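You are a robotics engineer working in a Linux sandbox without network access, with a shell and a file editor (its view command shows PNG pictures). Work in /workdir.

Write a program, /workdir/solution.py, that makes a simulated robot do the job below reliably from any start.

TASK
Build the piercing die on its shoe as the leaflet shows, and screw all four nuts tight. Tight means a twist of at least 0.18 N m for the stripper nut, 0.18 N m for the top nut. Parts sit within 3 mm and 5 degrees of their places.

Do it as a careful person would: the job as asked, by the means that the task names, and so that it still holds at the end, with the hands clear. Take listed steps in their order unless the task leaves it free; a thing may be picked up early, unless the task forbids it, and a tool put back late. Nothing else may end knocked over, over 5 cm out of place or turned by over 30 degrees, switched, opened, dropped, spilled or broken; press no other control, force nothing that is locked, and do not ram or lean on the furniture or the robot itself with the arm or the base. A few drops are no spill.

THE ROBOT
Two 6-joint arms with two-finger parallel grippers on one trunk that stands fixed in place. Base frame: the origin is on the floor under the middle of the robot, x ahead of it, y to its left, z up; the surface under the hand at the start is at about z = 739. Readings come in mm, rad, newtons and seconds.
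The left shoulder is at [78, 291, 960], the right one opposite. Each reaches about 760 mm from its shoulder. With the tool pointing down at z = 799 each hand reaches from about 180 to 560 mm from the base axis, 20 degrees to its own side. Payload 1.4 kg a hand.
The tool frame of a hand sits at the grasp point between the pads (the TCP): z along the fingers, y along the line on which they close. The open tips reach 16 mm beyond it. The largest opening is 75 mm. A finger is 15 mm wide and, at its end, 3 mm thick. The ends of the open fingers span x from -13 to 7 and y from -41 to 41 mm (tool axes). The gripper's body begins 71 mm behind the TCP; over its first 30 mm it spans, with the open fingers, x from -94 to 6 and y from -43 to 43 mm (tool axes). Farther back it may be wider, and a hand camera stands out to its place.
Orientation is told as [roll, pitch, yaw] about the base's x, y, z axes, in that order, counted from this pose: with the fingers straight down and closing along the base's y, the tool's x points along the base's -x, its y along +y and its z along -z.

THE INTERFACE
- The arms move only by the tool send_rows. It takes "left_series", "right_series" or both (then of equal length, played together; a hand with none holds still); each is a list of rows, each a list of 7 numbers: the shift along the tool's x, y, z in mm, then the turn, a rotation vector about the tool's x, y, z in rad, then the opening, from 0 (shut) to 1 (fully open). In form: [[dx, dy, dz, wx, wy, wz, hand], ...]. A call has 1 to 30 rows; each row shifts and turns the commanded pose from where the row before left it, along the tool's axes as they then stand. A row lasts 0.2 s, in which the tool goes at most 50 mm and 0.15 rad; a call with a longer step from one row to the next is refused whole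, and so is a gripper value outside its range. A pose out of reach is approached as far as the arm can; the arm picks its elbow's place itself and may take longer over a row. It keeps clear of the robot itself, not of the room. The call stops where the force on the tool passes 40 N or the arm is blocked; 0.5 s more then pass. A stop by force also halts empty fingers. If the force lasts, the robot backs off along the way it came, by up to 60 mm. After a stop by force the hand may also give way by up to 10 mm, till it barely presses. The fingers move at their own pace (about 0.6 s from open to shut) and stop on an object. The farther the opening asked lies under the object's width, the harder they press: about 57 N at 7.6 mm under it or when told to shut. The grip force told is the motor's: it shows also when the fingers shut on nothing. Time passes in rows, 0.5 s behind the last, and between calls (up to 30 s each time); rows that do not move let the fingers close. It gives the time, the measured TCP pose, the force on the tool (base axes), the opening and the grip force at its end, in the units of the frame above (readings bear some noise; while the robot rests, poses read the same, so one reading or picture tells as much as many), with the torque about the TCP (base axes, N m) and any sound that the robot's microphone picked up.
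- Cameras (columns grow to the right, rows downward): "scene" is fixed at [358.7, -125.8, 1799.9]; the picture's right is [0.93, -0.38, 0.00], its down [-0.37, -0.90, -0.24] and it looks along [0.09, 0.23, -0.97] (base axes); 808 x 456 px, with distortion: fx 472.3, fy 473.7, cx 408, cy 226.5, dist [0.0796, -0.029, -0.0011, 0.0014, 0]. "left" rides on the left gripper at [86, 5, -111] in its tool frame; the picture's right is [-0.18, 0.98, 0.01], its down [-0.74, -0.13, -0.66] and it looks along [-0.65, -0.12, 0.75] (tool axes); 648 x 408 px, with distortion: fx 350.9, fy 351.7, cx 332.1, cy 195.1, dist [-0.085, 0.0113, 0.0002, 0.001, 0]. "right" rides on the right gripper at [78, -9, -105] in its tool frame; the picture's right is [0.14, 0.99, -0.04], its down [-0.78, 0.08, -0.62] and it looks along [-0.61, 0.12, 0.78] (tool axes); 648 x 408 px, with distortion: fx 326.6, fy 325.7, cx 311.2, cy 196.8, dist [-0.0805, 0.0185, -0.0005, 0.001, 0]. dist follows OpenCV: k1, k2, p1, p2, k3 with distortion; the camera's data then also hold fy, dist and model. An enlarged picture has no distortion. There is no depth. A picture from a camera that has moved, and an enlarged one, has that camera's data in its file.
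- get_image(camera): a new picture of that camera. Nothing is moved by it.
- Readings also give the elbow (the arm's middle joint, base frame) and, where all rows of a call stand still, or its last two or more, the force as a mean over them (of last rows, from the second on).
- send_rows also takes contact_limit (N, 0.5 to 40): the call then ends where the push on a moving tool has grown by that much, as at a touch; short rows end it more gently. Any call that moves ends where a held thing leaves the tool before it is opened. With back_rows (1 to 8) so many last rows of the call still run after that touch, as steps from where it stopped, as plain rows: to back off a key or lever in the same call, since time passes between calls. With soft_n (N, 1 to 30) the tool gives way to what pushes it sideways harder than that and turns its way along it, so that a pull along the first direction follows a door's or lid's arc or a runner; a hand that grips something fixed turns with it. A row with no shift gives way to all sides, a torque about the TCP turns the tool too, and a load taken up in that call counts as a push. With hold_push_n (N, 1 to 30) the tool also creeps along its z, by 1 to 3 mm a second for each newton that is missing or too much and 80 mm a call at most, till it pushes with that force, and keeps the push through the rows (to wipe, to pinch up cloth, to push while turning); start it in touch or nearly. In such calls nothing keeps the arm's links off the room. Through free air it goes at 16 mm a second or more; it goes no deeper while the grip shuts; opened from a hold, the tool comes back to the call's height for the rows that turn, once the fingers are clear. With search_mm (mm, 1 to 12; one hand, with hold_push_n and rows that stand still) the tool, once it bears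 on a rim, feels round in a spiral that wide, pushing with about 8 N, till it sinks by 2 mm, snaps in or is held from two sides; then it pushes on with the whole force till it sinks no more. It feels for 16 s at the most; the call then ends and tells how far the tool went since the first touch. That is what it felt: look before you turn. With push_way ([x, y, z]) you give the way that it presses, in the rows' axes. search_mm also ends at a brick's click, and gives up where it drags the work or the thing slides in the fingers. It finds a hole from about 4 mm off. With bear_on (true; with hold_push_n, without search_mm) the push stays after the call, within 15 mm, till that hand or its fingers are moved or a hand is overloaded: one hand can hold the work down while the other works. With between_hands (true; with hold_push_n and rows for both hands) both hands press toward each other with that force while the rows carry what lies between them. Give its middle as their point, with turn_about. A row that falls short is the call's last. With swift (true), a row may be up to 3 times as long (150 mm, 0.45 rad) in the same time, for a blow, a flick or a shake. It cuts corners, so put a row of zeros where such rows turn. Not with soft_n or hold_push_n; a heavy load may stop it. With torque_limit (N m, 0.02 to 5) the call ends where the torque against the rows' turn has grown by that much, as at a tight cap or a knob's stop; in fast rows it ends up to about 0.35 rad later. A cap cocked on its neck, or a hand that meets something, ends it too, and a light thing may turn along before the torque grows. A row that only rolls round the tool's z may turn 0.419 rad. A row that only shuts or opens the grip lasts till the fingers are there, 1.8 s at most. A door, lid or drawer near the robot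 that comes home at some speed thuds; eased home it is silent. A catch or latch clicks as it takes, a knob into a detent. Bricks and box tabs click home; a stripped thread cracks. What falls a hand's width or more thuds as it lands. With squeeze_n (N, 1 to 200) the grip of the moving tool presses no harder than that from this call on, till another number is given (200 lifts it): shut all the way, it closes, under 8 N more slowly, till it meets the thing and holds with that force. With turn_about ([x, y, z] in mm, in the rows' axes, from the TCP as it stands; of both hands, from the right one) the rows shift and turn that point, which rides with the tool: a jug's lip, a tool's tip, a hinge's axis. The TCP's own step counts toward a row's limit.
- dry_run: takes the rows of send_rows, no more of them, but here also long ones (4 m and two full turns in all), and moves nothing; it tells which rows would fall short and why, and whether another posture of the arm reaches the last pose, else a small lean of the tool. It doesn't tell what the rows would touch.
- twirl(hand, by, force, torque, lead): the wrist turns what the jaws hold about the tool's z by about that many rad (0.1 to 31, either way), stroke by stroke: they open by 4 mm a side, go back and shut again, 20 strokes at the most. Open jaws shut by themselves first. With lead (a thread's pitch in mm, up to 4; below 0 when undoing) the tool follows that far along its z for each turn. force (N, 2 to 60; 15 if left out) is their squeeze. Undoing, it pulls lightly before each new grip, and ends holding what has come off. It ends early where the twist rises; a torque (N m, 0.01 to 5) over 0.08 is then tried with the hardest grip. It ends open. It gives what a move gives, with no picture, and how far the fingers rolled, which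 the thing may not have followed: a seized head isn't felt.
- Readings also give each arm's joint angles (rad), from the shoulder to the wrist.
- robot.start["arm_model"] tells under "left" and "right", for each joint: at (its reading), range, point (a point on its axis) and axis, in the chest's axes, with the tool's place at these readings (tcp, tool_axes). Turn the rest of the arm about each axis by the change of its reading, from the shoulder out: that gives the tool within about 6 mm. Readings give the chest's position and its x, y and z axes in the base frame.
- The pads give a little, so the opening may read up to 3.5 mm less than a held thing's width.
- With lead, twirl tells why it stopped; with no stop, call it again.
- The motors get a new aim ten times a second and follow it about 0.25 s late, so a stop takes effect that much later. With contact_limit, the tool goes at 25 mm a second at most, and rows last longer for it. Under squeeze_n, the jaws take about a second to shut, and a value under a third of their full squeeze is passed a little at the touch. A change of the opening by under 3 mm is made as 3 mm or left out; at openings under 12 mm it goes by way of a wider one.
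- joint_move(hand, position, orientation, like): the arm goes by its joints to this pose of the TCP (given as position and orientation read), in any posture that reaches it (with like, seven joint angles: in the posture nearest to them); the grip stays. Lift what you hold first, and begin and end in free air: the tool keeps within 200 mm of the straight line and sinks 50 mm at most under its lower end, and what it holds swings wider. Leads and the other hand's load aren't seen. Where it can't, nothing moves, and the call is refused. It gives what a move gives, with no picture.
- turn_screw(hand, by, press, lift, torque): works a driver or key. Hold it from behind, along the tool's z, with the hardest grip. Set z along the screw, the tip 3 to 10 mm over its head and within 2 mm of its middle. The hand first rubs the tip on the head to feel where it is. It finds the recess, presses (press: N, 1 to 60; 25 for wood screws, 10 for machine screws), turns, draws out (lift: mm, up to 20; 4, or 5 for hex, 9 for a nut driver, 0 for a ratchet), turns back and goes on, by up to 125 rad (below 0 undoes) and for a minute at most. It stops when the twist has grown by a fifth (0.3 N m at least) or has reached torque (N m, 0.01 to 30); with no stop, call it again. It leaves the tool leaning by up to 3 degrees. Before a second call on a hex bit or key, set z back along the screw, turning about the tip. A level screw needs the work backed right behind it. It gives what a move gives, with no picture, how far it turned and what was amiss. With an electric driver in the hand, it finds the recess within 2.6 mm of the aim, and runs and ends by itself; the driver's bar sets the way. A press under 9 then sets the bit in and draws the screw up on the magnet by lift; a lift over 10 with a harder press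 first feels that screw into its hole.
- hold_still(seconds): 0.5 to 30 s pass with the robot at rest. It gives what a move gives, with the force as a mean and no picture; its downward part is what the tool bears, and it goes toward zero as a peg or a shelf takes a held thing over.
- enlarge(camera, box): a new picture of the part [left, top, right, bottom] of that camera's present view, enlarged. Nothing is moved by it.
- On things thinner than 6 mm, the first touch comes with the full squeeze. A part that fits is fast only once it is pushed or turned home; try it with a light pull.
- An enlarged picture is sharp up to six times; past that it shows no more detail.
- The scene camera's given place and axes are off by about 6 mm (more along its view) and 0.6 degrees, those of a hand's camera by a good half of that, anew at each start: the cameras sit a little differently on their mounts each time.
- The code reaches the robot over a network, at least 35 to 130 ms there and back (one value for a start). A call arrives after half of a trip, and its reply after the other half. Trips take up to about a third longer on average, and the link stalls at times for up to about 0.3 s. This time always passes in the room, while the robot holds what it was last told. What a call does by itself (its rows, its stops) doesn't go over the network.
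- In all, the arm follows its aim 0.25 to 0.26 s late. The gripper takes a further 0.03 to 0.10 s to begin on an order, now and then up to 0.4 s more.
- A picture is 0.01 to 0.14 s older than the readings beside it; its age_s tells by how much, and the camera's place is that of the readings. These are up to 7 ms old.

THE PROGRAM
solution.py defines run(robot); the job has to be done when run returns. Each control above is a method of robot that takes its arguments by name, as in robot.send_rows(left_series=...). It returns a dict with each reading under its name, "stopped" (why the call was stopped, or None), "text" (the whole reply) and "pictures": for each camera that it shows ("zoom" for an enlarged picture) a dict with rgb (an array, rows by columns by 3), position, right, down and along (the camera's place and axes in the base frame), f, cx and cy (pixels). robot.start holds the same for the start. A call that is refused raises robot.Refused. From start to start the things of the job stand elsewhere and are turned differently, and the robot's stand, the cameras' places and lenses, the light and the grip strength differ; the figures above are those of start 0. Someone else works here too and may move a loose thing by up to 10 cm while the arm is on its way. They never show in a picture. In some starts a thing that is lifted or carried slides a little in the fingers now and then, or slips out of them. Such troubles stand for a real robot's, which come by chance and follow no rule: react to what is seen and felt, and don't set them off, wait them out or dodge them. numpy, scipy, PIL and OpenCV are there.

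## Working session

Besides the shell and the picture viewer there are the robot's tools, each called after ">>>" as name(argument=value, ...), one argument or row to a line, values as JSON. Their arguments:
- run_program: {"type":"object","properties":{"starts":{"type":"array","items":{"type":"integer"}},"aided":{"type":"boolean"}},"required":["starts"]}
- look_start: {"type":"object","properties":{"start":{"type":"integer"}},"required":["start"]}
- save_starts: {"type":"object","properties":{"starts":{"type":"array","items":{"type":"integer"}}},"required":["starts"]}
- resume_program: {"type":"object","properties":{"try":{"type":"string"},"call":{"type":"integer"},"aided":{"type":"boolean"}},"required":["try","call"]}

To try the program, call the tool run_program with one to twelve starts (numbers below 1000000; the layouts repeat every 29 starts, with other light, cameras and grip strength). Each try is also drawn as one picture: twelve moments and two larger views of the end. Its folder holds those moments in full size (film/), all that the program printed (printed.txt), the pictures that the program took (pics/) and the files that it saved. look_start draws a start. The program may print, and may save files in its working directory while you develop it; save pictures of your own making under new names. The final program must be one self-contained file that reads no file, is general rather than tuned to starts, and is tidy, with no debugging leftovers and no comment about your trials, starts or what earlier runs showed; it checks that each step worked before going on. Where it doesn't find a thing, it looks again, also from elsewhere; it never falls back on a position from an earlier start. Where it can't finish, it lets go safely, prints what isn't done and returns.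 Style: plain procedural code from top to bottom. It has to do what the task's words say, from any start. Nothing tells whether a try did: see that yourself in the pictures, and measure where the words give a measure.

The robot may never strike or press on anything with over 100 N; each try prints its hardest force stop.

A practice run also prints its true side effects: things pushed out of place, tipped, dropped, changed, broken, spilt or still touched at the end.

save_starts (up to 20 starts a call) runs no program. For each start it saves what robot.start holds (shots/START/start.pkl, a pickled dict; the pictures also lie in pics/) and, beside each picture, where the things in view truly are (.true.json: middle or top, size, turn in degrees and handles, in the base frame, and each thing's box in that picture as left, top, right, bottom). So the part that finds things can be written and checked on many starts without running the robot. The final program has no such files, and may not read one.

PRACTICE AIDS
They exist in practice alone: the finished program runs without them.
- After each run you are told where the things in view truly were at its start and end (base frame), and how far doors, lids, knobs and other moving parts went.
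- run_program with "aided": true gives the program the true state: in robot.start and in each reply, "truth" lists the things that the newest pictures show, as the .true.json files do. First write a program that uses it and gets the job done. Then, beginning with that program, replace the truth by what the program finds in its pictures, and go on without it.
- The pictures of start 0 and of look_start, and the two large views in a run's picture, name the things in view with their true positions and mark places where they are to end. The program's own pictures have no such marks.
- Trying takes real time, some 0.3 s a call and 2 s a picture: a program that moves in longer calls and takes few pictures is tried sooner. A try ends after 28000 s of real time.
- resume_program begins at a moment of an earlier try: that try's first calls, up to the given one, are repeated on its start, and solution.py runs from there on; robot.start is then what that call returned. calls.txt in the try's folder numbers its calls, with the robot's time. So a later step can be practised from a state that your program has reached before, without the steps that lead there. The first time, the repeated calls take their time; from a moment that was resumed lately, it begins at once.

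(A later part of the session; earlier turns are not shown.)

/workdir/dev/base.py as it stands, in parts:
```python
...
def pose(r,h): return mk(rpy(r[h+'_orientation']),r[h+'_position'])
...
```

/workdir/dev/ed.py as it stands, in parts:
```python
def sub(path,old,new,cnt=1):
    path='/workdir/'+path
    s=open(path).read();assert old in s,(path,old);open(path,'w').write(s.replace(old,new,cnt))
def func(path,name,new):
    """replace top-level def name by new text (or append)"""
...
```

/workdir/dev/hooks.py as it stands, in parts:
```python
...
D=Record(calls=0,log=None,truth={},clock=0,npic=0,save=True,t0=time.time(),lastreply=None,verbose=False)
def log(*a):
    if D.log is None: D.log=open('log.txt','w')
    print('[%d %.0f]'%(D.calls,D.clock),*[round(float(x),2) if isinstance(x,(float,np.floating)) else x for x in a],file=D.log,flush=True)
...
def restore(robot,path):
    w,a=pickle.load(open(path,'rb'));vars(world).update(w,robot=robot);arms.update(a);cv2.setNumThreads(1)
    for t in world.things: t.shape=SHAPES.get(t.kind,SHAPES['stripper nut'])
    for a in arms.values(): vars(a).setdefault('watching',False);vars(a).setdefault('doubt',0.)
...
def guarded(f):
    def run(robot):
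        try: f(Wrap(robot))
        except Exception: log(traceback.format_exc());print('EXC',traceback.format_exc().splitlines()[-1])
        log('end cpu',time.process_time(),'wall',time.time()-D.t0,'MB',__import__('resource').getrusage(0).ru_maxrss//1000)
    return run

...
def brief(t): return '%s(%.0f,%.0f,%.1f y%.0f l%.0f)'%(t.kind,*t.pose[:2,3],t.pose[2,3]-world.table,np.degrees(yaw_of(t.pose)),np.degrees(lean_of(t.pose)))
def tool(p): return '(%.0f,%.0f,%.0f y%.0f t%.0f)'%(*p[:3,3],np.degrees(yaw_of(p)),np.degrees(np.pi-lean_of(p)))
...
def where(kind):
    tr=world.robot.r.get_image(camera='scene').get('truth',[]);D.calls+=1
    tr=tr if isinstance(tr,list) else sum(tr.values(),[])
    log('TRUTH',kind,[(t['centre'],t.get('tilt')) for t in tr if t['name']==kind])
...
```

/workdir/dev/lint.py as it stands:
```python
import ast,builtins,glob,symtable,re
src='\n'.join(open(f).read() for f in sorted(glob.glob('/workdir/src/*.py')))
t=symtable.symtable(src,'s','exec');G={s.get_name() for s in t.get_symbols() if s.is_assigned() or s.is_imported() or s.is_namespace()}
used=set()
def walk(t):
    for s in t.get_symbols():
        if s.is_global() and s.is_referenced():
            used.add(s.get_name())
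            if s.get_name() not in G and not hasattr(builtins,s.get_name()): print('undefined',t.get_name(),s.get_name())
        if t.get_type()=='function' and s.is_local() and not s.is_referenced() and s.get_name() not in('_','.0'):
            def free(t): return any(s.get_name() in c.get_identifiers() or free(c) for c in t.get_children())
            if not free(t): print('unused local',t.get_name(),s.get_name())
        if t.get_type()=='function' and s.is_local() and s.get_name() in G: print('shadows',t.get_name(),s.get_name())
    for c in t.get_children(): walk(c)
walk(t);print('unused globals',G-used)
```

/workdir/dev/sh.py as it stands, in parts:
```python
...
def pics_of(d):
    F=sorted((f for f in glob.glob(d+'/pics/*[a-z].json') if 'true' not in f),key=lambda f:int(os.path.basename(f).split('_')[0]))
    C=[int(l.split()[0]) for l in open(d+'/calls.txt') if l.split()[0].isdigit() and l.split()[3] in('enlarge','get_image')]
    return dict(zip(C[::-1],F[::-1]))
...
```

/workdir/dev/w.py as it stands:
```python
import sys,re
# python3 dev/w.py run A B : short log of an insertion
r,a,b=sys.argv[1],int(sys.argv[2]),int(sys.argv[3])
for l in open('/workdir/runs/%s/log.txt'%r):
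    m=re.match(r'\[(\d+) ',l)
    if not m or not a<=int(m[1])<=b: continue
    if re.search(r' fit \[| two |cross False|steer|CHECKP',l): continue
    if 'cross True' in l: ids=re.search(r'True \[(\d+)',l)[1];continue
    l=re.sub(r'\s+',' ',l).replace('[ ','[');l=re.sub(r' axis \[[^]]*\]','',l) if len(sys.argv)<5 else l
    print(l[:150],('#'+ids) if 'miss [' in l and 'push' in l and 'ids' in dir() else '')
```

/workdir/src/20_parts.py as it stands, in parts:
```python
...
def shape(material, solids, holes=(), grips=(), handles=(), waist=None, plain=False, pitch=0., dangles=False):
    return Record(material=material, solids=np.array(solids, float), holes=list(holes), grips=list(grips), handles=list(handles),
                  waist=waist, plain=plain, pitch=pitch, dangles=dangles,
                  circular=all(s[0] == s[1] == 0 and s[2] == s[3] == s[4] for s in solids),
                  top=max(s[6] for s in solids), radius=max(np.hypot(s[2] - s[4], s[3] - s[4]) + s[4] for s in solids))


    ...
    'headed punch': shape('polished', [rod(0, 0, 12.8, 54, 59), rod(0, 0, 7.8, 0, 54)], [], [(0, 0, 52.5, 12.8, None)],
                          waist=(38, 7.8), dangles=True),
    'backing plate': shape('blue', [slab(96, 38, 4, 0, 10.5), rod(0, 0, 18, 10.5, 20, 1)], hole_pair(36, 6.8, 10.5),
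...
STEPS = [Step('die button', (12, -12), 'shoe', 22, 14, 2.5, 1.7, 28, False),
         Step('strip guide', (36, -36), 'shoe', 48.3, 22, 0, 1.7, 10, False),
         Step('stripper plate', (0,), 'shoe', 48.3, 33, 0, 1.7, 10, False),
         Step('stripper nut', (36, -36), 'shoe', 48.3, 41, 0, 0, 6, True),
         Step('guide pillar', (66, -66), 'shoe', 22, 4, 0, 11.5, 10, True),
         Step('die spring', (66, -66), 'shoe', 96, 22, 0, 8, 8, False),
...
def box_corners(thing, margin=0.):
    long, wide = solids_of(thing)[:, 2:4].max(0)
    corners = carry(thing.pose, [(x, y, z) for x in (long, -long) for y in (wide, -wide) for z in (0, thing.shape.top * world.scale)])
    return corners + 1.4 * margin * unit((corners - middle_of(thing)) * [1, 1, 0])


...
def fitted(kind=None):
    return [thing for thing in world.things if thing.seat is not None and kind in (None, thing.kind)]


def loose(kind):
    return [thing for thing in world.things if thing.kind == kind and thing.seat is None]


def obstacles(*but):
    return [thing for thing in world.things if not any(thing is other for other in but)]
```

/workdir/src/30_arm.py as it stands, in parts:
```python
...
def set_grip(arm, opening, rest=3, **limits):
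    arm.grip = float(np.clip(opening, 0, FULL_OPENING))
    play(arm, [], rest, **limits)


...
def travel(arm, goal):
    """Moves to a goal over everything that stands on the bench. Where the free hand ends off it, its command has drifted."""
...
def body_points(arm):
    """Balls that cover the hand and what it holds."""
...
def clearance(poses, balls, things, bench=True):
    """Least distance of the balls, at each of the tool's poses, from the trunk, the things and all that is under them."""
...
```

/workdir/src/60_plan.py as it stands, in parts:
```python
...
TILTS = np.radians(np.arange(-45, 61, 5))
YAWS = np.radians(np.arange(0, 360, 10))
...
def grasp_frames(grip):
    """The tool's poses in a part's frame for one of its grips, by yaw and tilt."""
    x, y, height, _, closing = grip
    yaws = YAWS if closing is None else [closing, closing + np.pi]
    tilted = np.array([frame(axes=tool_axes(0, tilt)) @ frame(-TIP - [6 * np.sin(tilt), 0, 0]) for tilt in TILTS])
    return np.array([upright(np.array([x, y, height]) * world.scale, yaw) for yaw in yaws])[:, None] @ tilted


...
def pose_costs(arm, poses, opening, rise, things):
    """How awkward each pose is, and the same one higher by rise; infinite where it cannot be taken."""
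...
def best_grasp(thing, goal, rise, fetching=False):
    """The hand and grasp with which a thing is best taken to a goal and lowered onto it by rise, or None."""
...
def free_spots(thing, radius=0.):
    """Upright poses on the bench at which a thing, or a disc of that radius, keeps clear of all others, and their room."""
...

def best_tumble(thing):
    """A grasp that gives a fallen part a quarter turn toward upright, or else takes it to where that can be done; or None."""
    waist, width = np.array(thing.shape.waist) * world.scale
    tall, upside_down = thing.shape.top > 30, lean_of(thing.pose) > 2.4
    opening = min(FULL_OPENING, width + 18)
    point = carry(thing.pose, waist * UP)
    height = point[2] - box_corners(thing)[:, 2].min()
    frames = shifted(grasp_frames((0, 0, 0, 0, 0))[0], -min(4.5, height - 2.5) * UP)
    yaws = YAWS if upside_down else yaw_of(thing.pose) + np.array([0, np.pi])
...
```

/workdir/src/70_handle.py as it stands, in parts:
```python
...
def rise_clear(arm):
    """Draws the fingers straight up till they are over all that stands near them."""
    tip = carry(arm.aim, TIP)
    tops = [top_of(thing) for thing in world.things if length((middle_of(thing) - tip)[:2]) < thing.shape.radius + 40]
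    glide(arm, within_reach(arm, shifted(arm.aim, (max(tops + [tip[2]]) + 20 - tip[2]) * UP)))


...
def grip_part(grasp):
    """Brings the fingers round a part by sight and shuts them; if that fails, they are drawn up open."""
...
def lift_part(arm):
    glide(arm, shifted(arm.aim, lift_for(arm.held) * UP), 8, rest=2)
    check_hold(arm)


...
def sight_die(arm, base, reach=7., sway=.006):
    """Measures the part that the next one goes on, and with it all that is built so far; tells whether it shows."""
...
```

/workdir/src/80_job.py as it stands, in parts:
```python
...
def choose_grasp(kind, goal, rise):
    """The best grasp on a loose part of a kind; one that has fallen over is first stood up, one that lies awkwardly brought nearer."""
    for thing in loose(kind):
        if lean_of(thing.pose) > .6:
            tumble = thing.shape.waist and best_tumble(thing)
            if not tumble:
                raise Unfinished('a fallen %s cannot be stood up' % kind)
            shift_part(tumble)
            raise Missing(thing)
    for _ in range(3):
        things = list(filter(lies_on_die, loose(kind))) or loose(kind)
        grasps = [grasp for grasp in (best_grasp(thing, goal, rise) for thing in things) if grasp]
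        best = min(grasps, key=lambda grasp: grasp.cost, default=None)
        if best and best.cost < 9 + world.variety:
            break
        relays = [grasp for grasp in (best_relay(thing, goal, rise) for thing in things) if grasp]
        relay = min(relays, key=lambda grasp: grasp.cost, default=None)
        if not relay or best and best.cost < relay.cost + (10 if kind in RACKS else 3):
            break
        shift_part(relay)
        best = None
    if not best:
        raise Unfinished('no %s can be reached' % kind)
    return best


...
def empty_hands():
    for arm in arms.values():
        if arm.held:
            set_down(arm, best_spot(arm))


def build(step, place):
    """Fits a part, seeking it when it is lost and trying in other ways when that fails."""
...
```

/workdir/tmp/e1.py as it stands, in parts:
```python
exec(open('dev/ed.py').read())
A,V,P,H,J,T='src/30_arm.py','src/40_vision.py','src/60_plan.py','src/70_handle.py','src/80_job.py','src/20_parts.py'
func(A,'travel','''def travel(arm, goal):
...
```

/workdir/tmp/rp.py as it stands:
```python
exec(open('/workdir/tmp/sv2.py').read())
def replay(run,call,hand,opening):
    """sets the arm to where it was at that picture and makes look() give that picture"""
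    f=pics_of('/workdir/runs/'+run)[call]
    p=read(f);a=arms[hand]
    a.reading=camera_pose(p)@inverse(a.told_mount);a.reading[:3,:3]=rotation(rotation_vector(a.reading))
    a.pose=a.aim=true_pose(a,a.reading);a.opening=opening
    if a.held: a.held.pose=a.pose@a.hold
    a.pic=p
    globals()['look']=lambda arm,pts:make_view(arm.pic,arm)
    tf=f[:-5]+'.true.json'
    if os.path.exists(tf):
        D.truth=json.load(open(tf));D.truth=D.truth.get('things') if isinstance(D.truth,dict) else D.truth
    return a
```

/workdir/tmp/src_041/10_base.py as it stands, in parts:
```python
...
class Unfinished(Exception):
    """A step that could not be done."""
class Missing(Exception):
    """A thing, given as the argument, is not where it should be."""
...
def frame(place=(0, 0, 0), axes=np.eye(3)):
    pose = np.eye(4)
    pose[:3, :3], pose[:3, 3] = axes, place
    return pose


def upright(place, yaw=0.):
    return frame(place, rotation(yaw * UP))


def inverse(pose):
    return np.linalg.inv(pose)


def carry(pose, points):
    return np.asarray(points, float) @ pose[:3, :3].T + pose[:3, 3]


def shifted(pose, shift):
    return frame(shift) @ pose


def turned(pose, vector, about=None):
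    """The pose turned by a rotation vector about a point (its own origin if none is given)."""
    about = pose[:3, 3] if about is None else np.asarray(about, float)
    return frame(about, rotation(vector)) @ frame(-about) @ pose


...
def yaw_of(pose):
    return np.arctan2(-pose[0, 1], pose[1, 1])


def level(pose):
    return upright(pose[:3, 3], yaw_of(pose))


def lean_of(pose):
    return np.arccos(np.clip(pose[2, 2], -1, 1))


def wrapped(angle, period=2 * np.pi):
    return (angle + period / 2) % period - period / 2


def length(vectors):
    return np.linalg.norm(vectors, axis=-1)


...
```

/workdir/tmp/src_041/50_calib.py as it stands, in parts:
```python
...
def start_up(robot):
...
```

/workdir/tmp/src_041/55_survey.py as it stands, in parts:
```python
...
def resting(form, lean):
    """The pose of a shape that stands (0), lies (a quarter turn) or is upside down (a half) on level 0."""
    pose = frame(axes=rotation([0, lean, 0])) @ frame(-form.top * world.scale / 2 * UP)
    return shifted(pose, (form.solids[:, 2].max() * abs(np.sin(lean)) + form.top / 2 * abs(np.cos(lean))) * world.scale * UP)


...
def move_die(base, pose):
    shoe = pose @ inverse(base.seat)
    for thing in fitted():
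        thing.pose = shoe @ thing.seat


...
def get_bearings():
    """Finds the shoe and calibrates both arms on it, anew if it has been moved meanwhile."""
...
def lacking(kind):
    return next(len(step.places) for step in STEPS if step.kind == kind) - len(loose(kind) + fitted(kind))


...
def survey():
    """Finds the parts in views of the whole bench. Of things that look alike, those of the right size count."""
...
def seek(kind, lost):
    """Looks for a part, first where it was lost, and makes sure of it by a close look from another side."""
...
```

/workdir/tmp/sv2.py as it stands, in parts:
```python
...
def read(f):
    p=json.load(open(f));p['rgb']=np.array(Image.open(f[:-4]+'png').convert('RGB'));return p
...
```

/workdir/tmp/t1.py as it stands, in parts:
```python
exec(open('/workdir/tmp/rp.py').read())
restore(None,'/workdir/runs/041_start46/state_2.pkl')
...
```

```bash
cd /workdir && python3 dev/w.py 041_start46 745 756; grep -E "^\[(752|865) " runs/041_start46/log.txt | cut -c1-200; grep -E "^\[(535) " runs/041_start48/log.txt| cut -c1-200; grep -E "^\[(1244) " runs/041_start34/log.txt| cut -c1-200; ls runs/041_start46/*.pkl runs/041_start48/*.pkl runs/041_start34/*.pkl
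```

```text
[745 1086] height 5.7 291  
[750 1095] stroke 2.09 30 twist 0.020 F [1.16 0.87 -0.42]  
[753 1098] RAISE height_on_axis Missing stripper nut at height_on_axis 392  
[755 1100] TRUTH stripper nut [([550.0, 40.0, 782.0], 0)]  
[755 1100] SEEK stripper nut stripper nut(542,-22,39.8 y-10 l0)  
[756 1104] travel right (481,-49,886 y10 t15) miss [1. 1.6 -1.3 0.2 -0. 0.3]  
[752 1098]    fit [292] shoe share 0.22 212 d [-0.86 -3.13 -0.64  0.02  0.23 -0.73]
[865 1261]    fit [324] shoe share 0.29 144 d [-4.88 -2.17 -2.24  0.03  0.32 -0.13]
[535 801]    fit [243] shoe share 0.34 202 d [ 0.91 -0.5   1.67  0.44 -0.13  0.34]
[1244 1819]    fit [812] punch plate share 0.12 122 d [ 1.1   5.87 -2.41  0.28  0.06 -0.42]
runs/041_start34/state_10.pkl
runs/041_start34/state_11.pkl
runs/041_start34/state_12.pkl
runs/041_start34/state_13.pkl
runs/041_start34/state_14.pkl
runs/041_start34/state_15.pkl
runs/041_start34/state_16.pkl
runs/041_start34/state_17.pkl
runs/041_start34/state_2.pkl
runs/041_start34/state_3.pkl
runs/041_start34/state_4.pkl
runs/041_start34/state_5.pkl
runs/041_start34/state_6.pkl
runs/041_start34/state_7.pkl
runs/041_start34/state_8.pkl
runs/041_start34/state_9.pkl
runs/041_start34/state_survey.pkl
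runs/041_start46/state_2.pkl
runs/041_start46/state_3.pkl
runs/041_start46/state_4.pkl
runs/041_start46/state_5.pkl
runs/041_start46/state_6.pkl
runs/041_start46/state_7.pkl
runs/041_start46/state_survey.pkl
runs/041_start48/state_2.pkl
runs/041_start48/state_3.pkl
runs/041_start48/state_4.pkl
runs/041_start48/state_5.pkl
runs/041_start48/state_6.pkl
runs/041_start48/state_7.pkl
runs/041_start48/state_survey.pkl
```

```bash
cd /workdir && cat > tmp/t3.py <<'EOF'
exec(open('/workdir/tmp/rp.py').read())
for run,state,calls,hand,kind in (('041_start46','7',(744,752),'right','shoe'),('041_start48','6',(535,),None,'shoe'),('041_start34','17',(1236,1244),None,'punch plate')):
    restore(None,'/workdir/runs/%s/state_%s.pkl'%(run,state))
    P=pics_of('/workdir/runs/'+run);base=fitted(kind)[0]
    for c in calls:
        c=max(k for k in P if k<=c)
        p=read(P[c]);h=hand or min(HANDS,key=lambda h:abs(arms[h].lens[0,0]/arms[h].lens[1,1]-p['f']/p.get('fy',p['f'])))
        for h in ([hand] if hand else HANDS):
            keep=base.pose
            a=replay(run,c,h,33)
            r=sight_die(a,base,18)
            print(run,c,h,r,brief(base))
            if not hand: move_die(base,keep) if not r else None
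EOF
python3 tmp/t3.py
```

```text
041_start46 744 right True shoe(548,14,-1.5 y80 l0)
041_start46 752 right True shoe(546,9,-1.1 y78 l1)
041_start48 535 left False shoe(293,166,-0.7 y-30 l0)
041_start48 535 right True shoe(293,163,-5.5 y-32 l0)
041_start34 1231 left True punch plate(485,118,68.2 y-74 l0)
041_start34 1231 right False punch plate(485,118,68.2 y-74 l0)
041_start34 1244 left True punch plate(483,123,66.7 y-81 l0)
041_start34 1244 right False punch plate(483,123,66.7 y-81 l0)
```

```bash
cd /workdir && for r in 030 031 032 033 034 035 036 037 038 039 040 041; do n=$(ls -d runs/${r}_* 2>/dev/null| wc -l); g=$(cat runs/${r}_*/log.txt 2>/dev/null| grep -c "gripped"); echo "run $r starts $n grips $g"; grep -H -B40 "left the tool" runs/${r}_*/log.txt 2>/dev/null| grep -E "gripped|left the tool" | cut -c1-150; done; grep -H "RAISE.*Missing.* at play" runs/03[2-9]*/log.txt runs/04*/log.txt | cut -c1-140
```

```text
run 030 starts 10 grips 0
runs/030_start17/log.txt:[104 128]   ! send_rows stopped in row 9 (left hand): the held thing left the tool; the commanded pose is now the measured on
runs/030_start17/log.txt:[229 269]   ! send_rows stopped in row 7 (left hand): the held thing left the tool; the commanded pose is now the measured on
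runs/030_start3/log.txt:[104 128]   ! send_rows stopped in row 10 (left hand): the held thing left the tool; the commanded pose is now the measured on
run 031 starts 1 grips 0
run 032 starts 4 grips 34
runs/032_start1/log.txt-[1261 1483]   gripped 44.1 of 45.16 strip guide(443,2,23.6 y76 l0)
runs/032_start1/log.txt:[1285 1513]   ! send_rows stopped in row 9 (left hand): the held thing left the tool; the commanded pose is now the measured o
runs/032_start12/log.txt-[821 847]   gripped 46.5 of 47.29 strip guide(390,77,1.8 y62 l0)
runs/032_start12/log.txt:[841 869]   ! send_rows stopped in row 6 (right hand): the held thing left the tool; the commanded pose is now the measured o
runs/032_start3/log.txt:[228 292]   ! send_rows stopped in row 7 (right hand): the held thing left the tool; the commanded pose is now the measured on
runs/032_start3/log.txt-[302 385]   gripped 45.0 of 45.72 strip guide(367,64,-0.6 y131 l0)
runs/032_start3/log.txt:[323 411]   ! send_rows stopped in row 9 (left hand): the held thing left the tool; the commanded pose is now the measured one
runs/032_start3/log.txt-[333 422]   gripped 45.0 of 45.72 strip guide(314,253,1.2 y79 l0)
runs/032_start3/log.txt:[357 453]   ! send_rows stopped in row 10 (left hand): the held thing left the tool; the commanded pose is now the measured on
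run 033 starts 8 grips 47
runs/033_start1/log.txt:[253 339]   ! send_rows stopped in row 2 (right hand): the held thing left the tool; the commanded pose is now the measured on
runs/033_start17/log.txt-[114 174]   gripped 19.0 of 20.01 die button(347,117,-0.3 y-0 l0)
runs/033_start17/log.txt:[117 178]   ! send_rows stopped in row 6 (right hand): the held thing left the tool; the commanded pose is now the measured o
runs/033_start5/log.txt-[610 831]   gripped 21.4 of 22.36 stripper nut(367,-96,1.3 y0 l0)
runs/033_start5/log.txt:[613 833]   ! send_rows stopped in row 1 (left hand): the held thing left the tool; the commanded pose is now the measured one
run 034 starts 1 grips 1
runs/034_start17/log.txt-[10 172]   gripped 19.0 of 20.01 die button(346,118,-0.5 y-0 l0)
runs/034_start17/log.txt:[13 176]   ! send_rows stopped in row 6 (right hand): the held thing left the tool; the commanded pose is now the measured on
run 035 starts 1 grips 3
run 036 starts 12 grips 104
runs/036_start15/log.txt:[431 621]   ! send_rows stopped in row 1 (right hand): the held thing left the tool; the commanded pose is now the measured o
runs/036_start15/log.txt-[460 684]   gripped 22.1 of 22.87 die spring(715,-316,9.9 y-144 l90)
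runs/036_start15/log.txt:[463 688]   ! send_rows stopped in row 4 (right hand): the held thing left the tool; the commanded pose is now the measured o
runs/036_start2/log.txt-[184 302]   gripped 46.2 of 46.87 strip guide(409,163,-1.4 y26 l0)
runs/036_start2/log.txt:[187 307]   ! send_rows stopped in row 9 (left hand): the held thing left the tool; the commanded pose is now the measured one
run 037 starts 1 grips 0
run 038 starts 12 grips 153
runs/038_start16/log.txt-[126 219]   gripped 43.2 of 43.95 strip guide(320,-104,2.6 y125 l0)
runs/038_start16/log.txt:[129 223]   ! send_rows stopped in row 8 (left hand): the held thing left the tool; the commanded pose is now the measured on
runs/038_start16/log.txt-[385 530]   gripped 5.1 of 5.89 punch plate(638,130,0.5 y93 l0)
runs/038_start16/log.txt-[403 557]   gripped 49.2 of 49.94 punch plate(320,99,1.5 y-1 l0)
runs/038_start16/log.txt:[406 562]   ! send_rows stopped in row 12 (left hand): the held thing left the tool; the commanded pose is now the measured o
runs/038_start3/log.txt-[126 232]   gripped 45.3 of 45.66 strip guide(337,330,-1.3 y75 l0)
runs/038_start3/log.txt-[162 282]   gripped 45.3 of 45.66 strip guide(363,59,-1.2 y130 l0)
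runs/038_start3/log.txt:[165 286]   ! send_rows stopped in row 7 (right hand): the held thing left the tool; the commanded pose is now the measured on
run 039 starts 1 grips 0
run 040 starts 1 grips 5
run 041 starts 12 grips 185
runs/041_start32/log.txt:[1258 1690]   ! send_rows stopped in row 17 (left hand): the held thing left the tool; the commanded pose is now the measured
runs/041_start34/log.txt:[1241 1817]   ! send_rows stopped in row 19 (left hand): the held thing left the tool; the commanded pose is now the measured
runs/041_start46/log.txt-[924 1338]   gripped 22.8 of 23.76 stripper nut(532,-17,36.5 y0 l0)
runs/041_start46/log.txt:[945 1376]   ! send_rows stopped in row 14 (right hand): the held thing left the tool; the commanded pose is now the measured
runs/033_start17/log.txt:[117 178] RAISE travel Missing die button at play 111
runs/033_start5/log.txt:[613 833] RAISE travel Missing stripper nut at play 111
runs/034_start17/log.txt:[13 176] RAISE travel Missing die button at play 111
runs/036_start15/log.txt:[463 688] RAISE travel Missing die spring at play 111
runs/036_start2/log.txt:[187 307] RAISE travel Missing strip guide at play 111
runs/038_start16/log.txt:[129 223] RAISE travel Missing strip guide at play 111
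runs/038_start16/log.txt:[406 562] RAISE travel Missing punch plate at play 111
runs/038_start3/log.txt:[165 286] RAISE travel Missing strip guide at play 111
runs/041_start46/log.txt:[945 1376] RAISE travel Missing stripper nut at play 111
```

```bash
cd /workdir && sed -n 275,339p src/40_vision.py; sed -n 1,36p src/55_survey.py; cat dev/ed.py
```

```text
                slopes = np.c_[slopes, -(slopes * seen[:, :2]).sum(1) / seen[:, 2]] / seen[:, 2:] @ relative[:3, :3]
                jacobian = np.c_[slopes, np.cross(points, slopes)]
                trust = total / (total + .15) / (.4 ** 2 + (.2 * per_mm) ** 2 + (.5 * span / narrow) ** 2)
                matrix += jacobian.T @ (jacobian * trust[:, None])
                vector += jacobian.T @ (trust * (weights * misses).sum(1) / (total + 1e-9))
                support.append(np.minimum(1.5 * total, 1))
            step = np.linalg.solve(matrix, vector)
            pose = pose @ frame(step[:3], rotation(step[3:]))
    support = np.concatenate(support)
    return Record(pose=pose, share=support.mean(), count=len(support), covariance=np.linalg.inv(matrix))


def fit_thing(views, thing, spread, reaches=(3, 1.5, .8), start=None, about=None):
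    """Fits a thing's pose; spread counts along the base's axes at the thing's foot unless another frame is given."""
    others = obstacles(thing)
    step = 1.5 if thing.shape.radius < 30 else 2.5
    start, about = thing.pose if start is None else start, frame(thing.pose[:3, 3]) if about is None else about
    turns, reaches = (np.arange(10) * np.pi / 5, (6, 3, 1.3)) if thing.shape.pitch else ([0], reaches)
    edges_in = lambda view, pose: visible_edges(view, thing, pose, others, step)
    fits = [fit_edges(views, edges_in, start @ turn, spread, reaches, thing.pose @ turn, about, thing.shape.circular)
            for turn in (upright((0, 0, 0), yaw) for yaw in turns)]
    found = max(fits, key=lambda fit: fit.share)
    if thing.shape.circular:
        found.pose = found.pose @ upright((0, 0, 0), -yaw_of(inverse(thing.pose) @ found.pose))
    return found


def edge_field(image):
    """The direction of the picture's edges as a doubled angle, of length 1 where they are clear."""
    across, down = (cv2.Sobel(image, cv2.CV_32F, *order, scale=1 / 8) for order in ((1, 0), (0, 1)))
    xx, yy, xy = ((a * b).sum(2) for a, b in ((across, across), (down, down), (across, down)))
    return np.dstack([xx - yy, 2 * xy]) / (xx + yy + (1.5 + .05 * image.mean(2)) ** 2)[..., None]


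def doubled(normals):
    return np.stack([normals[:, 0] ** 2 - normals[:, 1] ** 2, 2 * normals[:, 0] * normals[:, 1]], 1).astype(np.float32)


def search_picture(view, thing, reach, rolls=(0,), depths=(1,), grain=None):
    """The pose, shifted across the line of sight by up to reach, at which a thing's edges match best."""
    grain = grain or (.5 if thing.shape.radius < 30 else .8)
    eye = view.pose[:3, 3]
    sight = middle_of(thing) - eye
    shrink = min(1., length(sight) / view.lens[0, 0] / grain)
    small = cv2.resize(view.rgb, None, fx=shrink, fy=shrink, interpolation=cv2.INTER_AREA).astype(np.float32)
    span = int(reach * shrink * view.lens[0, 0] / length(sight)) + 1
    field = cv2.GaussianBlur(edge_field(cv2.GaussianBlur(small, (0, 0), .6)), (0, 0), 1)
    field = np.pad(field, ((2 * span,) * 2, (2 * span,) * 2, (0, 0)))
    points, ways = visible_edges(view, thing, thing.pose, obstacles(thing), 3 * grain)
    best, best_pose = 0, thing.pose
    for roll in rolls:
        for depth in depths:
            pose = shifted(turned(thing.pose, roll * unit(sight), eye), (depth - 1) * sight)
            places, normals = edge_pixels(view, pose, points, ways)
            scores = np.zeros((2 * span + 1,) * 2, np.float32)
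            for (column, row), way in zip(((places + .5) * shrink).astype(int) + span, doubled(normals)):
                if 0 <= column < small.shape[1] + 2 * span and 0 <= row < small.shape[0] + 2 * span:
                    scores += field[row:row + 2 * span + 1, column:column + 2 * span + 1] @ way
            if scores.max() > best:
                offset = (np.array(np.unravel_index(scores.argmax(), scores.shape))[::-1] - span) / shrink
                ray = view.pose[:3, :3].T @ sight
                ray = view.pose[:3, :3] @ (ray / ray[2] + np.r_[offset / view.lens[0, 0], 0])
                best, best_pose = scores.max(), turned(pose, np.cross(unit(sight), unit(ray)), eye)
    return best_pose


# ---------------------------------------------------------- finding things

PLAN_GRAIN = 1.25


def plan_of(view):
    """The view's edges as seen from straight above, as if all lay on the bench, and the plan's corner."""
    if 'plan' not in view.levels:
        eye = view.pose[:3, 3]
        coarse = 4 * PLAN_GRAIN
        grid = lambda xs, ys: np.stack(np.broadcast_arrays(xs[None, :], ys[:, None], world.table), -1)
        xs, ys = np.arange(100, 900, coarse), np.arange(-700, 700, coarse)
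        points = grid(xs, ys)
        seen = length(points - eye) < 2 * (eye[2] - world.table)
        seen[seen] = in_sight(view, points[seen])
        seen[:8, :8] |= not seen.any()
        column, row, width, height = cv2.boundingRect(seen.astype(np.uint8))
        seen = np.kron(cv2.erode(seen.astype(np.uint8), None)[row:row + height, column:column + width], np.ones((4, 4), np.float32))
        corner = np.array([xs[column], ys[row]]) - 1.5 * PLAN_GRAIN
        points = grid(*(start + PLAN_GRAIN * np.arange(4 * count) for start, count in zip(corner, (width, height))))
        blur = int(np.clip(.6 * PLAN_GRAIN * view.lens[0, 0] / (eye[2] - world.table), 1, 4))
        image = sample(smoothed(view, blur), pixels(view.lens, carry(inverse(view.pose), points)))
        view.levels['plan'] = edge_field(image) * seen[..., None], corner
    return view.levels['plan']


def resting(form, lean):
    """The pose of a shape that stands (0), lies (a quarter turn) or is upside down (a half) on level 0."""
    pose = frame(axes=rotation([0, lean, 0])) @ frame(-form.top * world.scale / 2 * UP)
    return shifted(pose, (form.solids[:, 2].max() * abs(np.sin(lean)) + form.top / 2 * abs(np.cos(lean))) * world.scale * UP)


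def peaks(scores, count, apart):
    """Rows and columns of the highest scores that lie some cells apart."""
    found = []
def sub(path,old,new,cnt=1):
    path='/workdir/'+path
    s=open(path).read();assert old in s,(path,old);open(path,'w').write(s.replace(old,new,cnt))
def func(path,name,new):
    """replace top-level def name by new text (or append)"""
    import re
    path='/workdir/'+path;s=open(path).read()
    m=re.search(r'^def %s\(.*?(?=^\S|\Z)'%name,s[:],re.S|re.M)
    if m:
        i=m.start();j=re.search(r'^[^\s)]',s[i+1+s[i:].index('\n'):],re.M);j=len(s) if j is None else i+1+s[i:].index('\n')+j.start()
        s=s[:i]+(new.strip('\n')+('\n\n\n' if j<len(s) else '\n') if new else '')+s[j:]
    else: s=s.rstrip('\n')+'\n\n\n'+new.strip('\n')+'\n'
    open(path,'w').write(s)
```

```bash
cd /workdir && cat > tmp/e.py <<'EOF'
exec(open('dev/ed.py').read())
func('src/60_plan.py','best_tumble','''
def best_tumble(thing, goal, rise):
    """A grasp that gives a fallen part a quarter turn toward upright, or else takes it to where that can be done; or None.
    A part that dangles would not stand on the bench, so that grasp takes it straight to its goal.
    """
    waist, width = np.array(thing.shape.waist) * world.scale
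    tall, upside_down, straight = thing.shape.top > 30, lean_of(thing.pose) > 2.4, thing.shape.dangles
    opening = min(FULL_OPENING, width + 18)
    point = carry(thing.pose, waist * UP)
    height = point[2] - box_corners(thing)[:, 2].min()
    frames = shifted(grasp_frames((0, 0, 0, 0, 0))[0], -min(width / 3, height - 2.5) * UP)
    yaws = YAWS if upside_down else yaw_of(thing.pose) + np.array([0, np.pi])
    takes = np.array([upright(point, yaw) for yaw in yaws])[:, None] @ frames
    spots = np.array([spot @ upright((0, 0, 0), yaw) for spot in free_spots(thing, 15 + waist / 2)[0][::3] for yaw in YAWS[::3]])
    ends = np.array([upright(goal[:3, 3] + 8 * UP, yaw) for yaw in YAWS]) if straight else spots
    gives = shifted(ends[:, None] @ frames, (max(waist, width / 2 * upside_down) + 3) * UP)
    moves = shifted(spots[:, None] @ frames, (height + 3) * UP)
    leans = np.arctan2(thing.pose[0, 2] * np.cos(yaws) + thing.pose[1, 2] * np.sin(yaws), thing.pose[2, 2])
    left = abs(abs(wrapped(leans[:, None, None] + TILTS[:, None] - TILTS)) - upside_down * np.pi / 2)
    left = np.where(left < (.05 if tall else .28 if upside_down else .45), 12 * left, np.inf)
    if straight:
        left += np.where(TILTS > 0, 30 * TILTS, np.inf)
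    plans = []
    for arm in arms.values():
        taking = pose_costs(arm, takes, opening, 15, world.things)
        giving, moving = (pose_costs(arm, poses, opening, way, obstacles(thing)) + length(poses[..., :2, 3] - [400, 0]) / 100
                          for poses, way in ((gives, rise if straight else 15), (moves, 15)))
        total = taking[:, :, None] + giving.min(0) + left
        yaw, first, last = np.unravel_index(total.argmin(), total.shape)
        plans.append((total.min(), arm, takes[yaw, first], gives[giving[:, last].argmin(), last], straight))
        later = (moving[:, :, None] + giving.min(0) + left[:, None]).min((2, 3))
        total = taking[:, None] + moving + later[:, :, None] + 6 * TILTS ** 2 + 5
        yaw, spot, tilt = np.unravel_index(total.argmin(), total.shape)
        plans.append((total.min(), arm, takes[yaw, tilt], moves[spot, tilt], False))
    cost, arm, take, give, final = min(plans, key=lambda plan: plan[0])
    if np.isfinite(cost):
        end = give @ inverse(take) @ thing.pose
        return Record(cost=cost, arm=arm, thing=thing, frame=inverse(thing.pose) @ take, width=width, opening=opening, final=final,
                      goal=upright(goal[:3, 3], yaw_of(end)) if final else end)
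''')
sub('src/20_parts.py',"waist=(38, 7.8), dangles","waist=(56, 12.8), dangles")
sub('src/80_job.py','''            tumble = thing.shape.waist and best_tumble(thing)
            if not tumble:
                raise Unfinished('a fallen %s cannot be stood up' % kind)
''','''            tumble = thing.shape.waist and best_tumble(thing, goal, rise)
            if not tumble:
                raise Unfinished('a fallen %s cannot be stood up' % kind)
            if tumble.final:
                return tumble
''')
EOF
python3 tmp/e.py
cat > tmp/t4.py <<'EOF'
exec(open('/workdir/tmp/sv2.py').read())
import sys
rng=np.random.default_rng(1)
for run,state,kind in (('041_start39','13','headed punch'),('041_start40','13','headed punch'),('041_start33','8','guide pillar'),('041_start44','10','die spring')):
    restore(None,'/workdir/runs/%s/state_%s.pkl'%(run,state))
    step=[s for s in STEPS if s.kind==kind][0];base=fitted(step.base)[0]
    home=frame(np.array([step.places[0],0,step.home])*world.scale);entry=(step.entry-step.home)*world.scale
    goal=shifted(level(base.pose)@home,step.short*UP);rise=entry-step.short+14
    th=loose(kind)[0];print(run,brief(base))
    S=free_spots(th,50)[0]
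    for i in range(6):
        th.pose=S[rng.integers(len(S))]@upright((0,0,0),rng.uniform(0,6.28))@resting(th.shape,np.pi/2)
        t=time.process_time();g=best_tumble(th,goal,rise)
        print('  ',brief(th),g and '%s %.1f take %s give %s lean %.0f %s'%(g.arm.hand,g.cost,tool(th.pose@g.frame),tool(g.goal@g.frame),np.degrees(lean_of(g.goal)),g.final),'cpu %.1f'%(time.process_time()-t))
EOF
python3 tmp/t4.py
```

```text
041_start39 punch plate(507,-102,69.3 y-91 l1)
   headed punch(352,89,6.5 y-18 l90) left 34.5 take (407,71,739 y-18 t0) give (399,19,742 y-150 t0) lean 90 False cpu 1.0
   headed punch(382,-204,6.5 y52 l90) right 36.2 take (416,-160,739 y52 t15) give (361,-41,742 y120 t15) lean 90 False cpu 1.0
   headed punch(491,-368,6.5 y112 l90) right 35.8 take (469,-313,739 y112 t10) give (398,21,742 y150 t10) lean 90 False cpu 1.1
   headed punch(547,-314,6.5 y152 l90) None cpu 1.0
   headed punch(385,4,6.5 y147 l90) right 34.6 take (336,36,739 y147 t5) give (398,21,742 y150 t5) lean 90 False cpu 1.0
   headed punch(509,-331,6.5 y-162 l90) None cpu 1.0
041_start40 punch plate(363,11,73.0 y109 l0)
   headed punch(279,-10,6.4 y-89 l90) left 36.4 take (281,-68,749 y-89 t0) give (460,1,752 y60 t0) lean 90 False cpu 1.3
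   headed punch(309,-133,6.4 y-166 l90) left 42.5 take (258,-145,749 y-166 t25) give (458,-3,752 y60 t25) lean 90 False cpu 1.3
   headed punch(493,49,6.4 y-76 l90) right 30.7 take (508,-13,748 y-76 t35) give (363,12,833 y110 t55) lean 0 True cpu 1.3
   headed punch(350,-208,6.4 y109 l90) right 36.3 take (332,-156,749 y109 t10) give (300,-79,752 y-60 t10) lean 90 False cpu 1.3
   headed punch(280,-202,6.4 y48 l90) right 36.0 take (317,-161,749 y48 t10) give (300,-79,752 y-60 t10) lean 90 False cpu 1.3
   headed punch(404,-217,6.4 y145 l90) right 30.6 take (352,-181,748 y145 t35) give (363,12,833 y110 t55) lean 0 True cpu 1.3
041_start33 shoe(427,57,-1.5 y-81 l1)
   guide pillar(483,215,6.8 y94 l90) left 1.3 take (478,282,744 y94 t30) give (355,-71,799 y-60 t60) lean 0 False cpu 0.9
   guide pillar(300,125,6.8 y-90 l90) left 2.9 take (300,58,744 y-90 t30) give (355,-71,799 y-60 t60) lean 0 False cpu 0.9
   guide pillar(325,96,6.8 y175 l90) left 10.1 take (267,101,744 y-5 t10) give (321,58,747 y-60 t10) lean 90 False cpu 0.8
   guide pillar(255,166,6.8 y-7 l90) left 8.6 take (317,158,745 y-7 t5) give (358,-81,748 y-150 t5) lean 90 False cpu 0.8
   guide pillar(467,265,6.8 y-99 l90) left 8.5 take (457,204,745 y-99 t0) give (359,-80,748 y-150 t0) lean 90 False cpu 0.8
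   guide pillar(524,332,6.8 y-165 l90) left 3.3 take (458,314,744 y15 t45) give (325,68,799 y60 t45) lean 0 False cpu 0.8
041_start44 shoe(458,75,-0.4 y-68 l0)
   die spring(488,-200,11.1 y58 l90) right 7.2 take (506,-171,750 y58 t5) give (380,20,753 y150 t5) lean 90 False cpu 4.1
   die spring(317,224,11.1 y-11 l90) left 7.6 take (351,218,750 y-11 t0) give (379,20,753 y-150 t0) lean 90 False cpu 4.0
   die spring(343,165,11.1 y42 l90) left 1.8 take (374,192,748 y42 t40) give (396,-13,774 y-60 t50) lean 0 False cpu 3.9
   die spring(397,-64,11.1 y-136 l90) right 2.3 take (367,-92,749 y44 t45) give (345,-8,773 y-60 t45) lean 0 False cpu 3.9
   die spring(378,235,11.1 y-139 l90) right 2.3 take (346,208,749 y41 t45) give (345,-8,773 y-60 t45) lean 0 False cpu 3.9
   die spring(400,-48,11.1 y-30 l90) right 7.0 take (430,-66,750 y-30 t0) give (379,21,753 y150 t0) lean 90 False cpu 4.1
```

```bash
cd /workdir && cat > tmp/e.py <<'EOF'
exec(open('dev/ed.py').read())
s=open('src/60_plan.py').read()
i=s.index("    plans = []\n    for arm in arms.values():\n        taking = pose_costs(arm, takes");j=s.index("    cost, arm, take, give, final =")
s=s[:i]+'''    giving, moving = ([pose_costs(arm, poses, opening, way, obstacles(thing)) + length(poses[..., :2, 3] - [400, 0]) / 100
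                       for arm in arms.values()] for poses, way in ((gives, rise if straight else 15), (moves, 15)))
    later = np.min([(there[:, :, None] + after.min(0) + left[:, None]).min((2, 3)) for there, after in zip(moving, giving)], 0)
    later = np.minimum(later, np.roll(later[::-1].reshape(len(yaws), -1, 12), 6, 2).reshape(later.shape))       # or from its other end
    plans = []
    for arm, there, after in zip(arms.values(), moving, giving):
        taking = pose_costs(arm, takes, opening, 15, world.things)
        total = taking[:, :, None] + after.min(0) + left
        yaw, first, last = np.unravel_index(total.argmin(), total.shape)
        plans.append((total.min(), arm, takes[yaw, first], gives[after[:, last].argmin(), last], straight))
        total = taking[:, None] + there + later[:, :, None] + 6 * TILTS ** 2 + 5
        yaw, spot, tilt = np.unravel_index(total.argmin(), total.shape)
        plans.append((total.min(), arm, takes[yaw, tilt], moves[spot, tilt], False))
'''+s[j:]
s=s.replace("else .45), 12 * left, np.inf)\n","else .45), 12 * left + 8 * np.maximum(TILTS[:, None], 0) ** 2, np.inf)\n")
open('src/60_plan.py','w').write(s)
EOF
python3 tmp/e.py; python3 tmp/t4.py
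```

```text
041_start39 punch plate(507,-102,69.3 y-91 l1)
   headed punch(352,89,6.5 y-18 l90) left 34.5 take (407,71,739 y-18 t0) give (399,19,742 y-150 t0) lean 90 False cpu 1.1
   headed punch(382,-204,6.5 y52 l90) right 35.7 take (415,-161,739 y52 t20) give (359,-42,742 y60 t20) lean 90 False cpu 1.0
   headed punch(491,-368,6.5 y112 l90) right 34.3 take (470,-315,739 y-68 t5) give (400,20,742 y30 t5) lean 90 False cpu 1.0
   headed punch(547,-314,6.5 y152 l90) right 34.3 take (496,-288,739 y-28 t5) give (400,20,742 y30 t5) lean 90 False cpu 1.1
   headed punch(385,4,6.5 y147 l90) left 34.1 take (338,34,739 y-33 t0) give (401,21,742 y30 t0) lean 90 False cpu 1.0
   headed punch(509,-331,6.5 y-162 l90) right 34.3 take (455,-348,739 y18 t5) give (400,20,742 y30 t5) lean 90 False cpu 1.1
041_start40 punch plate(363,11,73.0 y109 l0)
   headed punch(279,-10,6.4 y-89 l90) left 35.6 take (281,-67,749 y-89 t5) give (280,-60,752 y-60 t5) lean 90 False cpu 1.4
   headed punch(309,-133,6.4 y-166 l90) right 36.0 take (256,-146,749 y14 t5) give (299,-78,752 y120 t5) lean 90 False cpu 1.3
   headed punch(493,49,6.4 y-76 l90) right 30.7 take (508,-13,748 y-76 t35) give (363,12,833 y110 t55) lean 0 True cpu 1.3
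   headed punch(350,-208,6.4 y109 l90) right 35.4 take (332,-156,749 y-71 t0) give (300,-79,752 y120 t0) lean 90 False cpu 1.3
   headed punch(280,-202,6.4 y48 l90) right 36.0 take (317,-161,749 y48 t10) give (300,-79,752 y-60 t10) lean 90 False cpu 1.3
   headed punch(404,-217,6.4 y145 l90) right 30.6 take (352,-181,748 y145 t35) give (363,12,833 y110 t55) lean 0 True cpu 1.3
041_start33 shoe(427,57,-1.5 y-81 l1)
   guide pillar(483,215,6.8 y94 l90) left 1.3 take (478,282,744 y94 t30) give (355,-71,799 y-60 t60) lean 0 False cpu 0.9
   guide pillar(300,125,6.8 y-90 l90) left 2.9 take (300,58,744 y-90 t30) give (355,-71,799 y-60 t60) lean 0 False cpu 0.9
   guide pillar(325,96,6.8 y175 l90) right 8.8 take (267,101,744 y-5 t10) give (361,-82,747 y-60 t10) lean 90 False cpu 0.9
   guide pillar(255,166,6.8 y-7 l90) left 8.6 take (317,158,745 y-7 t5) give (358,-81,748 y-150 t5) lean 90 False cpu 0.9
   guide pillar(467,265,6.8 y-99 l90) left 8.4 take (457,204,745 y81 t10) give (360,-79,748 y-60 t10) lean 90 False cpu 0.9
   guide pillar(524,332,6.8 y-165 l90) left 8.2 take (458,314,744 y15 t45) give (325,68,799 y60 t45) lean 0 False cpu 0.9
041_start44 shoe(458,75,-0.4 y-68 l0)
   die spring(488,-200,11.1 y58 l90) right 7.2 take (506,-171,750 y58 t5) give (380,20,753 y150 t5) lean 90 False cpu 4.1
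   die spring(317,224,11.1 y-11 l90) left 7.4 take (350,218,750 y-11 t5) give (340,-0,753 y-60 t5) lean 90 False cpu 4.1
   die spring(343,165,11.1 y42 l90) left 1.8 take (374,192,748 y42 t40) give (396,-13,774 y-60 t50) lean 0 False cpu 4.0
   die spring(397,-64,11.1 y-136 l90) right 7.2 take (367,-92,749 y44 t45) give (345,-8,773 y-60 t45) lean 0 False cpu 3.9
   die spring(378,235,11.1 y-139 l90) left 5.6 take (346,208,748 y-139 t40) give (396,-13,774 y-60 t50) lean 0 False cpu 4.0
   die spring(400,-48,11.1 y-30 l90) right 7.0 take (430,-66,750 y-30 t0) give (379,21,753 y150 t0) lean 90 False cpu 3.9
```

```bash
cd /workdir && python3 dev/lint.py | grep -E "undefined|unused gl"; cp -r src tmp/src_042; cat > dev/drop.py <<'EOF'
# practice harness: lays parts down on purpose, to try the recovery
def drop(kind,tilt,height):
    if lacking(kind): seek(kind,None)
    th=min(loose(kind),key=lambda t:t.pose[0,3]-abs(t.pose[1,3])/3)
    S,room=free_spots(th,25);order=np.argsort(length(S[:,:2,3]-[400,0])-12*room)
    for i in order[:20]:
        g=best_grasp(th,S[i],15,True)
        if g: break
    arm=g.arm;grip_part(g);lift_part(arm)
    p=g.goal@inverse(arm.hold);p=turned(p,-(tilt-(np.pi-lean_of(p)))*p[:3,1])
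    p=shifted(p,(world.table+height-carry(p@inverse(arm.pose),box_corners(th))[:,2].min())*UP)
    p=shifted(p,max(0,8-clearance(p[None],body_points(arm),obstacles(th))[0])*UP)
    travel(arm,p);arm.held=None;set_grip(arm,75);log('DROPPED',kind);rise_clear(arm)
    return th
def recover(kind,tilt,height):
    try: lost=drop(kind,tilt,height)
    except (Missing,Unfinished) as e: log('NODROP',kind);return
    world.things=obstacles(lost)
    for i in range(7):
        try:
            empty_hands()
            seek(kind,lost);th=world.things[-1]
            if lean_of(th.pose)<.6: where(kind);log('RECOVERED',kind,i);return
            choose_grasp(kind,world.shoe.pose,30)
        except Missing as m: lost=m.args[0];world.things=obstacles(lost)
        except Unfinished as e:
            log('UNREC',kind,e);return
    log('UNREC',kind)
_place=place_part
def place_part(step,*a):
    if step.kind in D.drops:
        D.drops.remove(step.kind);raise Missing(drop(step.kind,.9,8))
    return _place(step,*a)
def test(robot):
    start_up(robot);get_bearings();survey()
    for kind,tilt,height in D.small: recover(kind,tilt,height)
    for step in STEPS[4:8]:
        base=fitted(step.base)[0]
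        for place in sorted(step.places,key=lambda x:-carry(base.pose,[x,0,0])[0]): build(step,place)
EOF
cat > solution.py <<'EOF'
SRC='/workdir/tmp/src_042'
exec(open('/workdir/dev/hooks.py').read())
exec(open('/workdir/dev/drop.py').read())
D.limit=2400
N=int(os.getcwd().split('start')[-1])
D.small,D.drops={65:([('top nut',1.5,25)],['headed punch']),77:([('top nut',1.3,60)],['headed punch']),
 68:([('stripper nut',1.7,15)],['headed punch']),69:([('die button',1.4,10)],['headed punch']),
 61:([('stripper nut',1.4,10)],['guide pillar']),62:([('strip guide',1.4,10)],['guide pillar']),63:([],['guide pillar','die spring']),
 64:([('top nut',1.7,15)],['die spring']),66:([('die button',1.2,40)],['die spring']),72:([],['die spring','headed punch'])}[N]
run=guarded(test)
EOF
```

```text
unused globals {'run', '_'}
```

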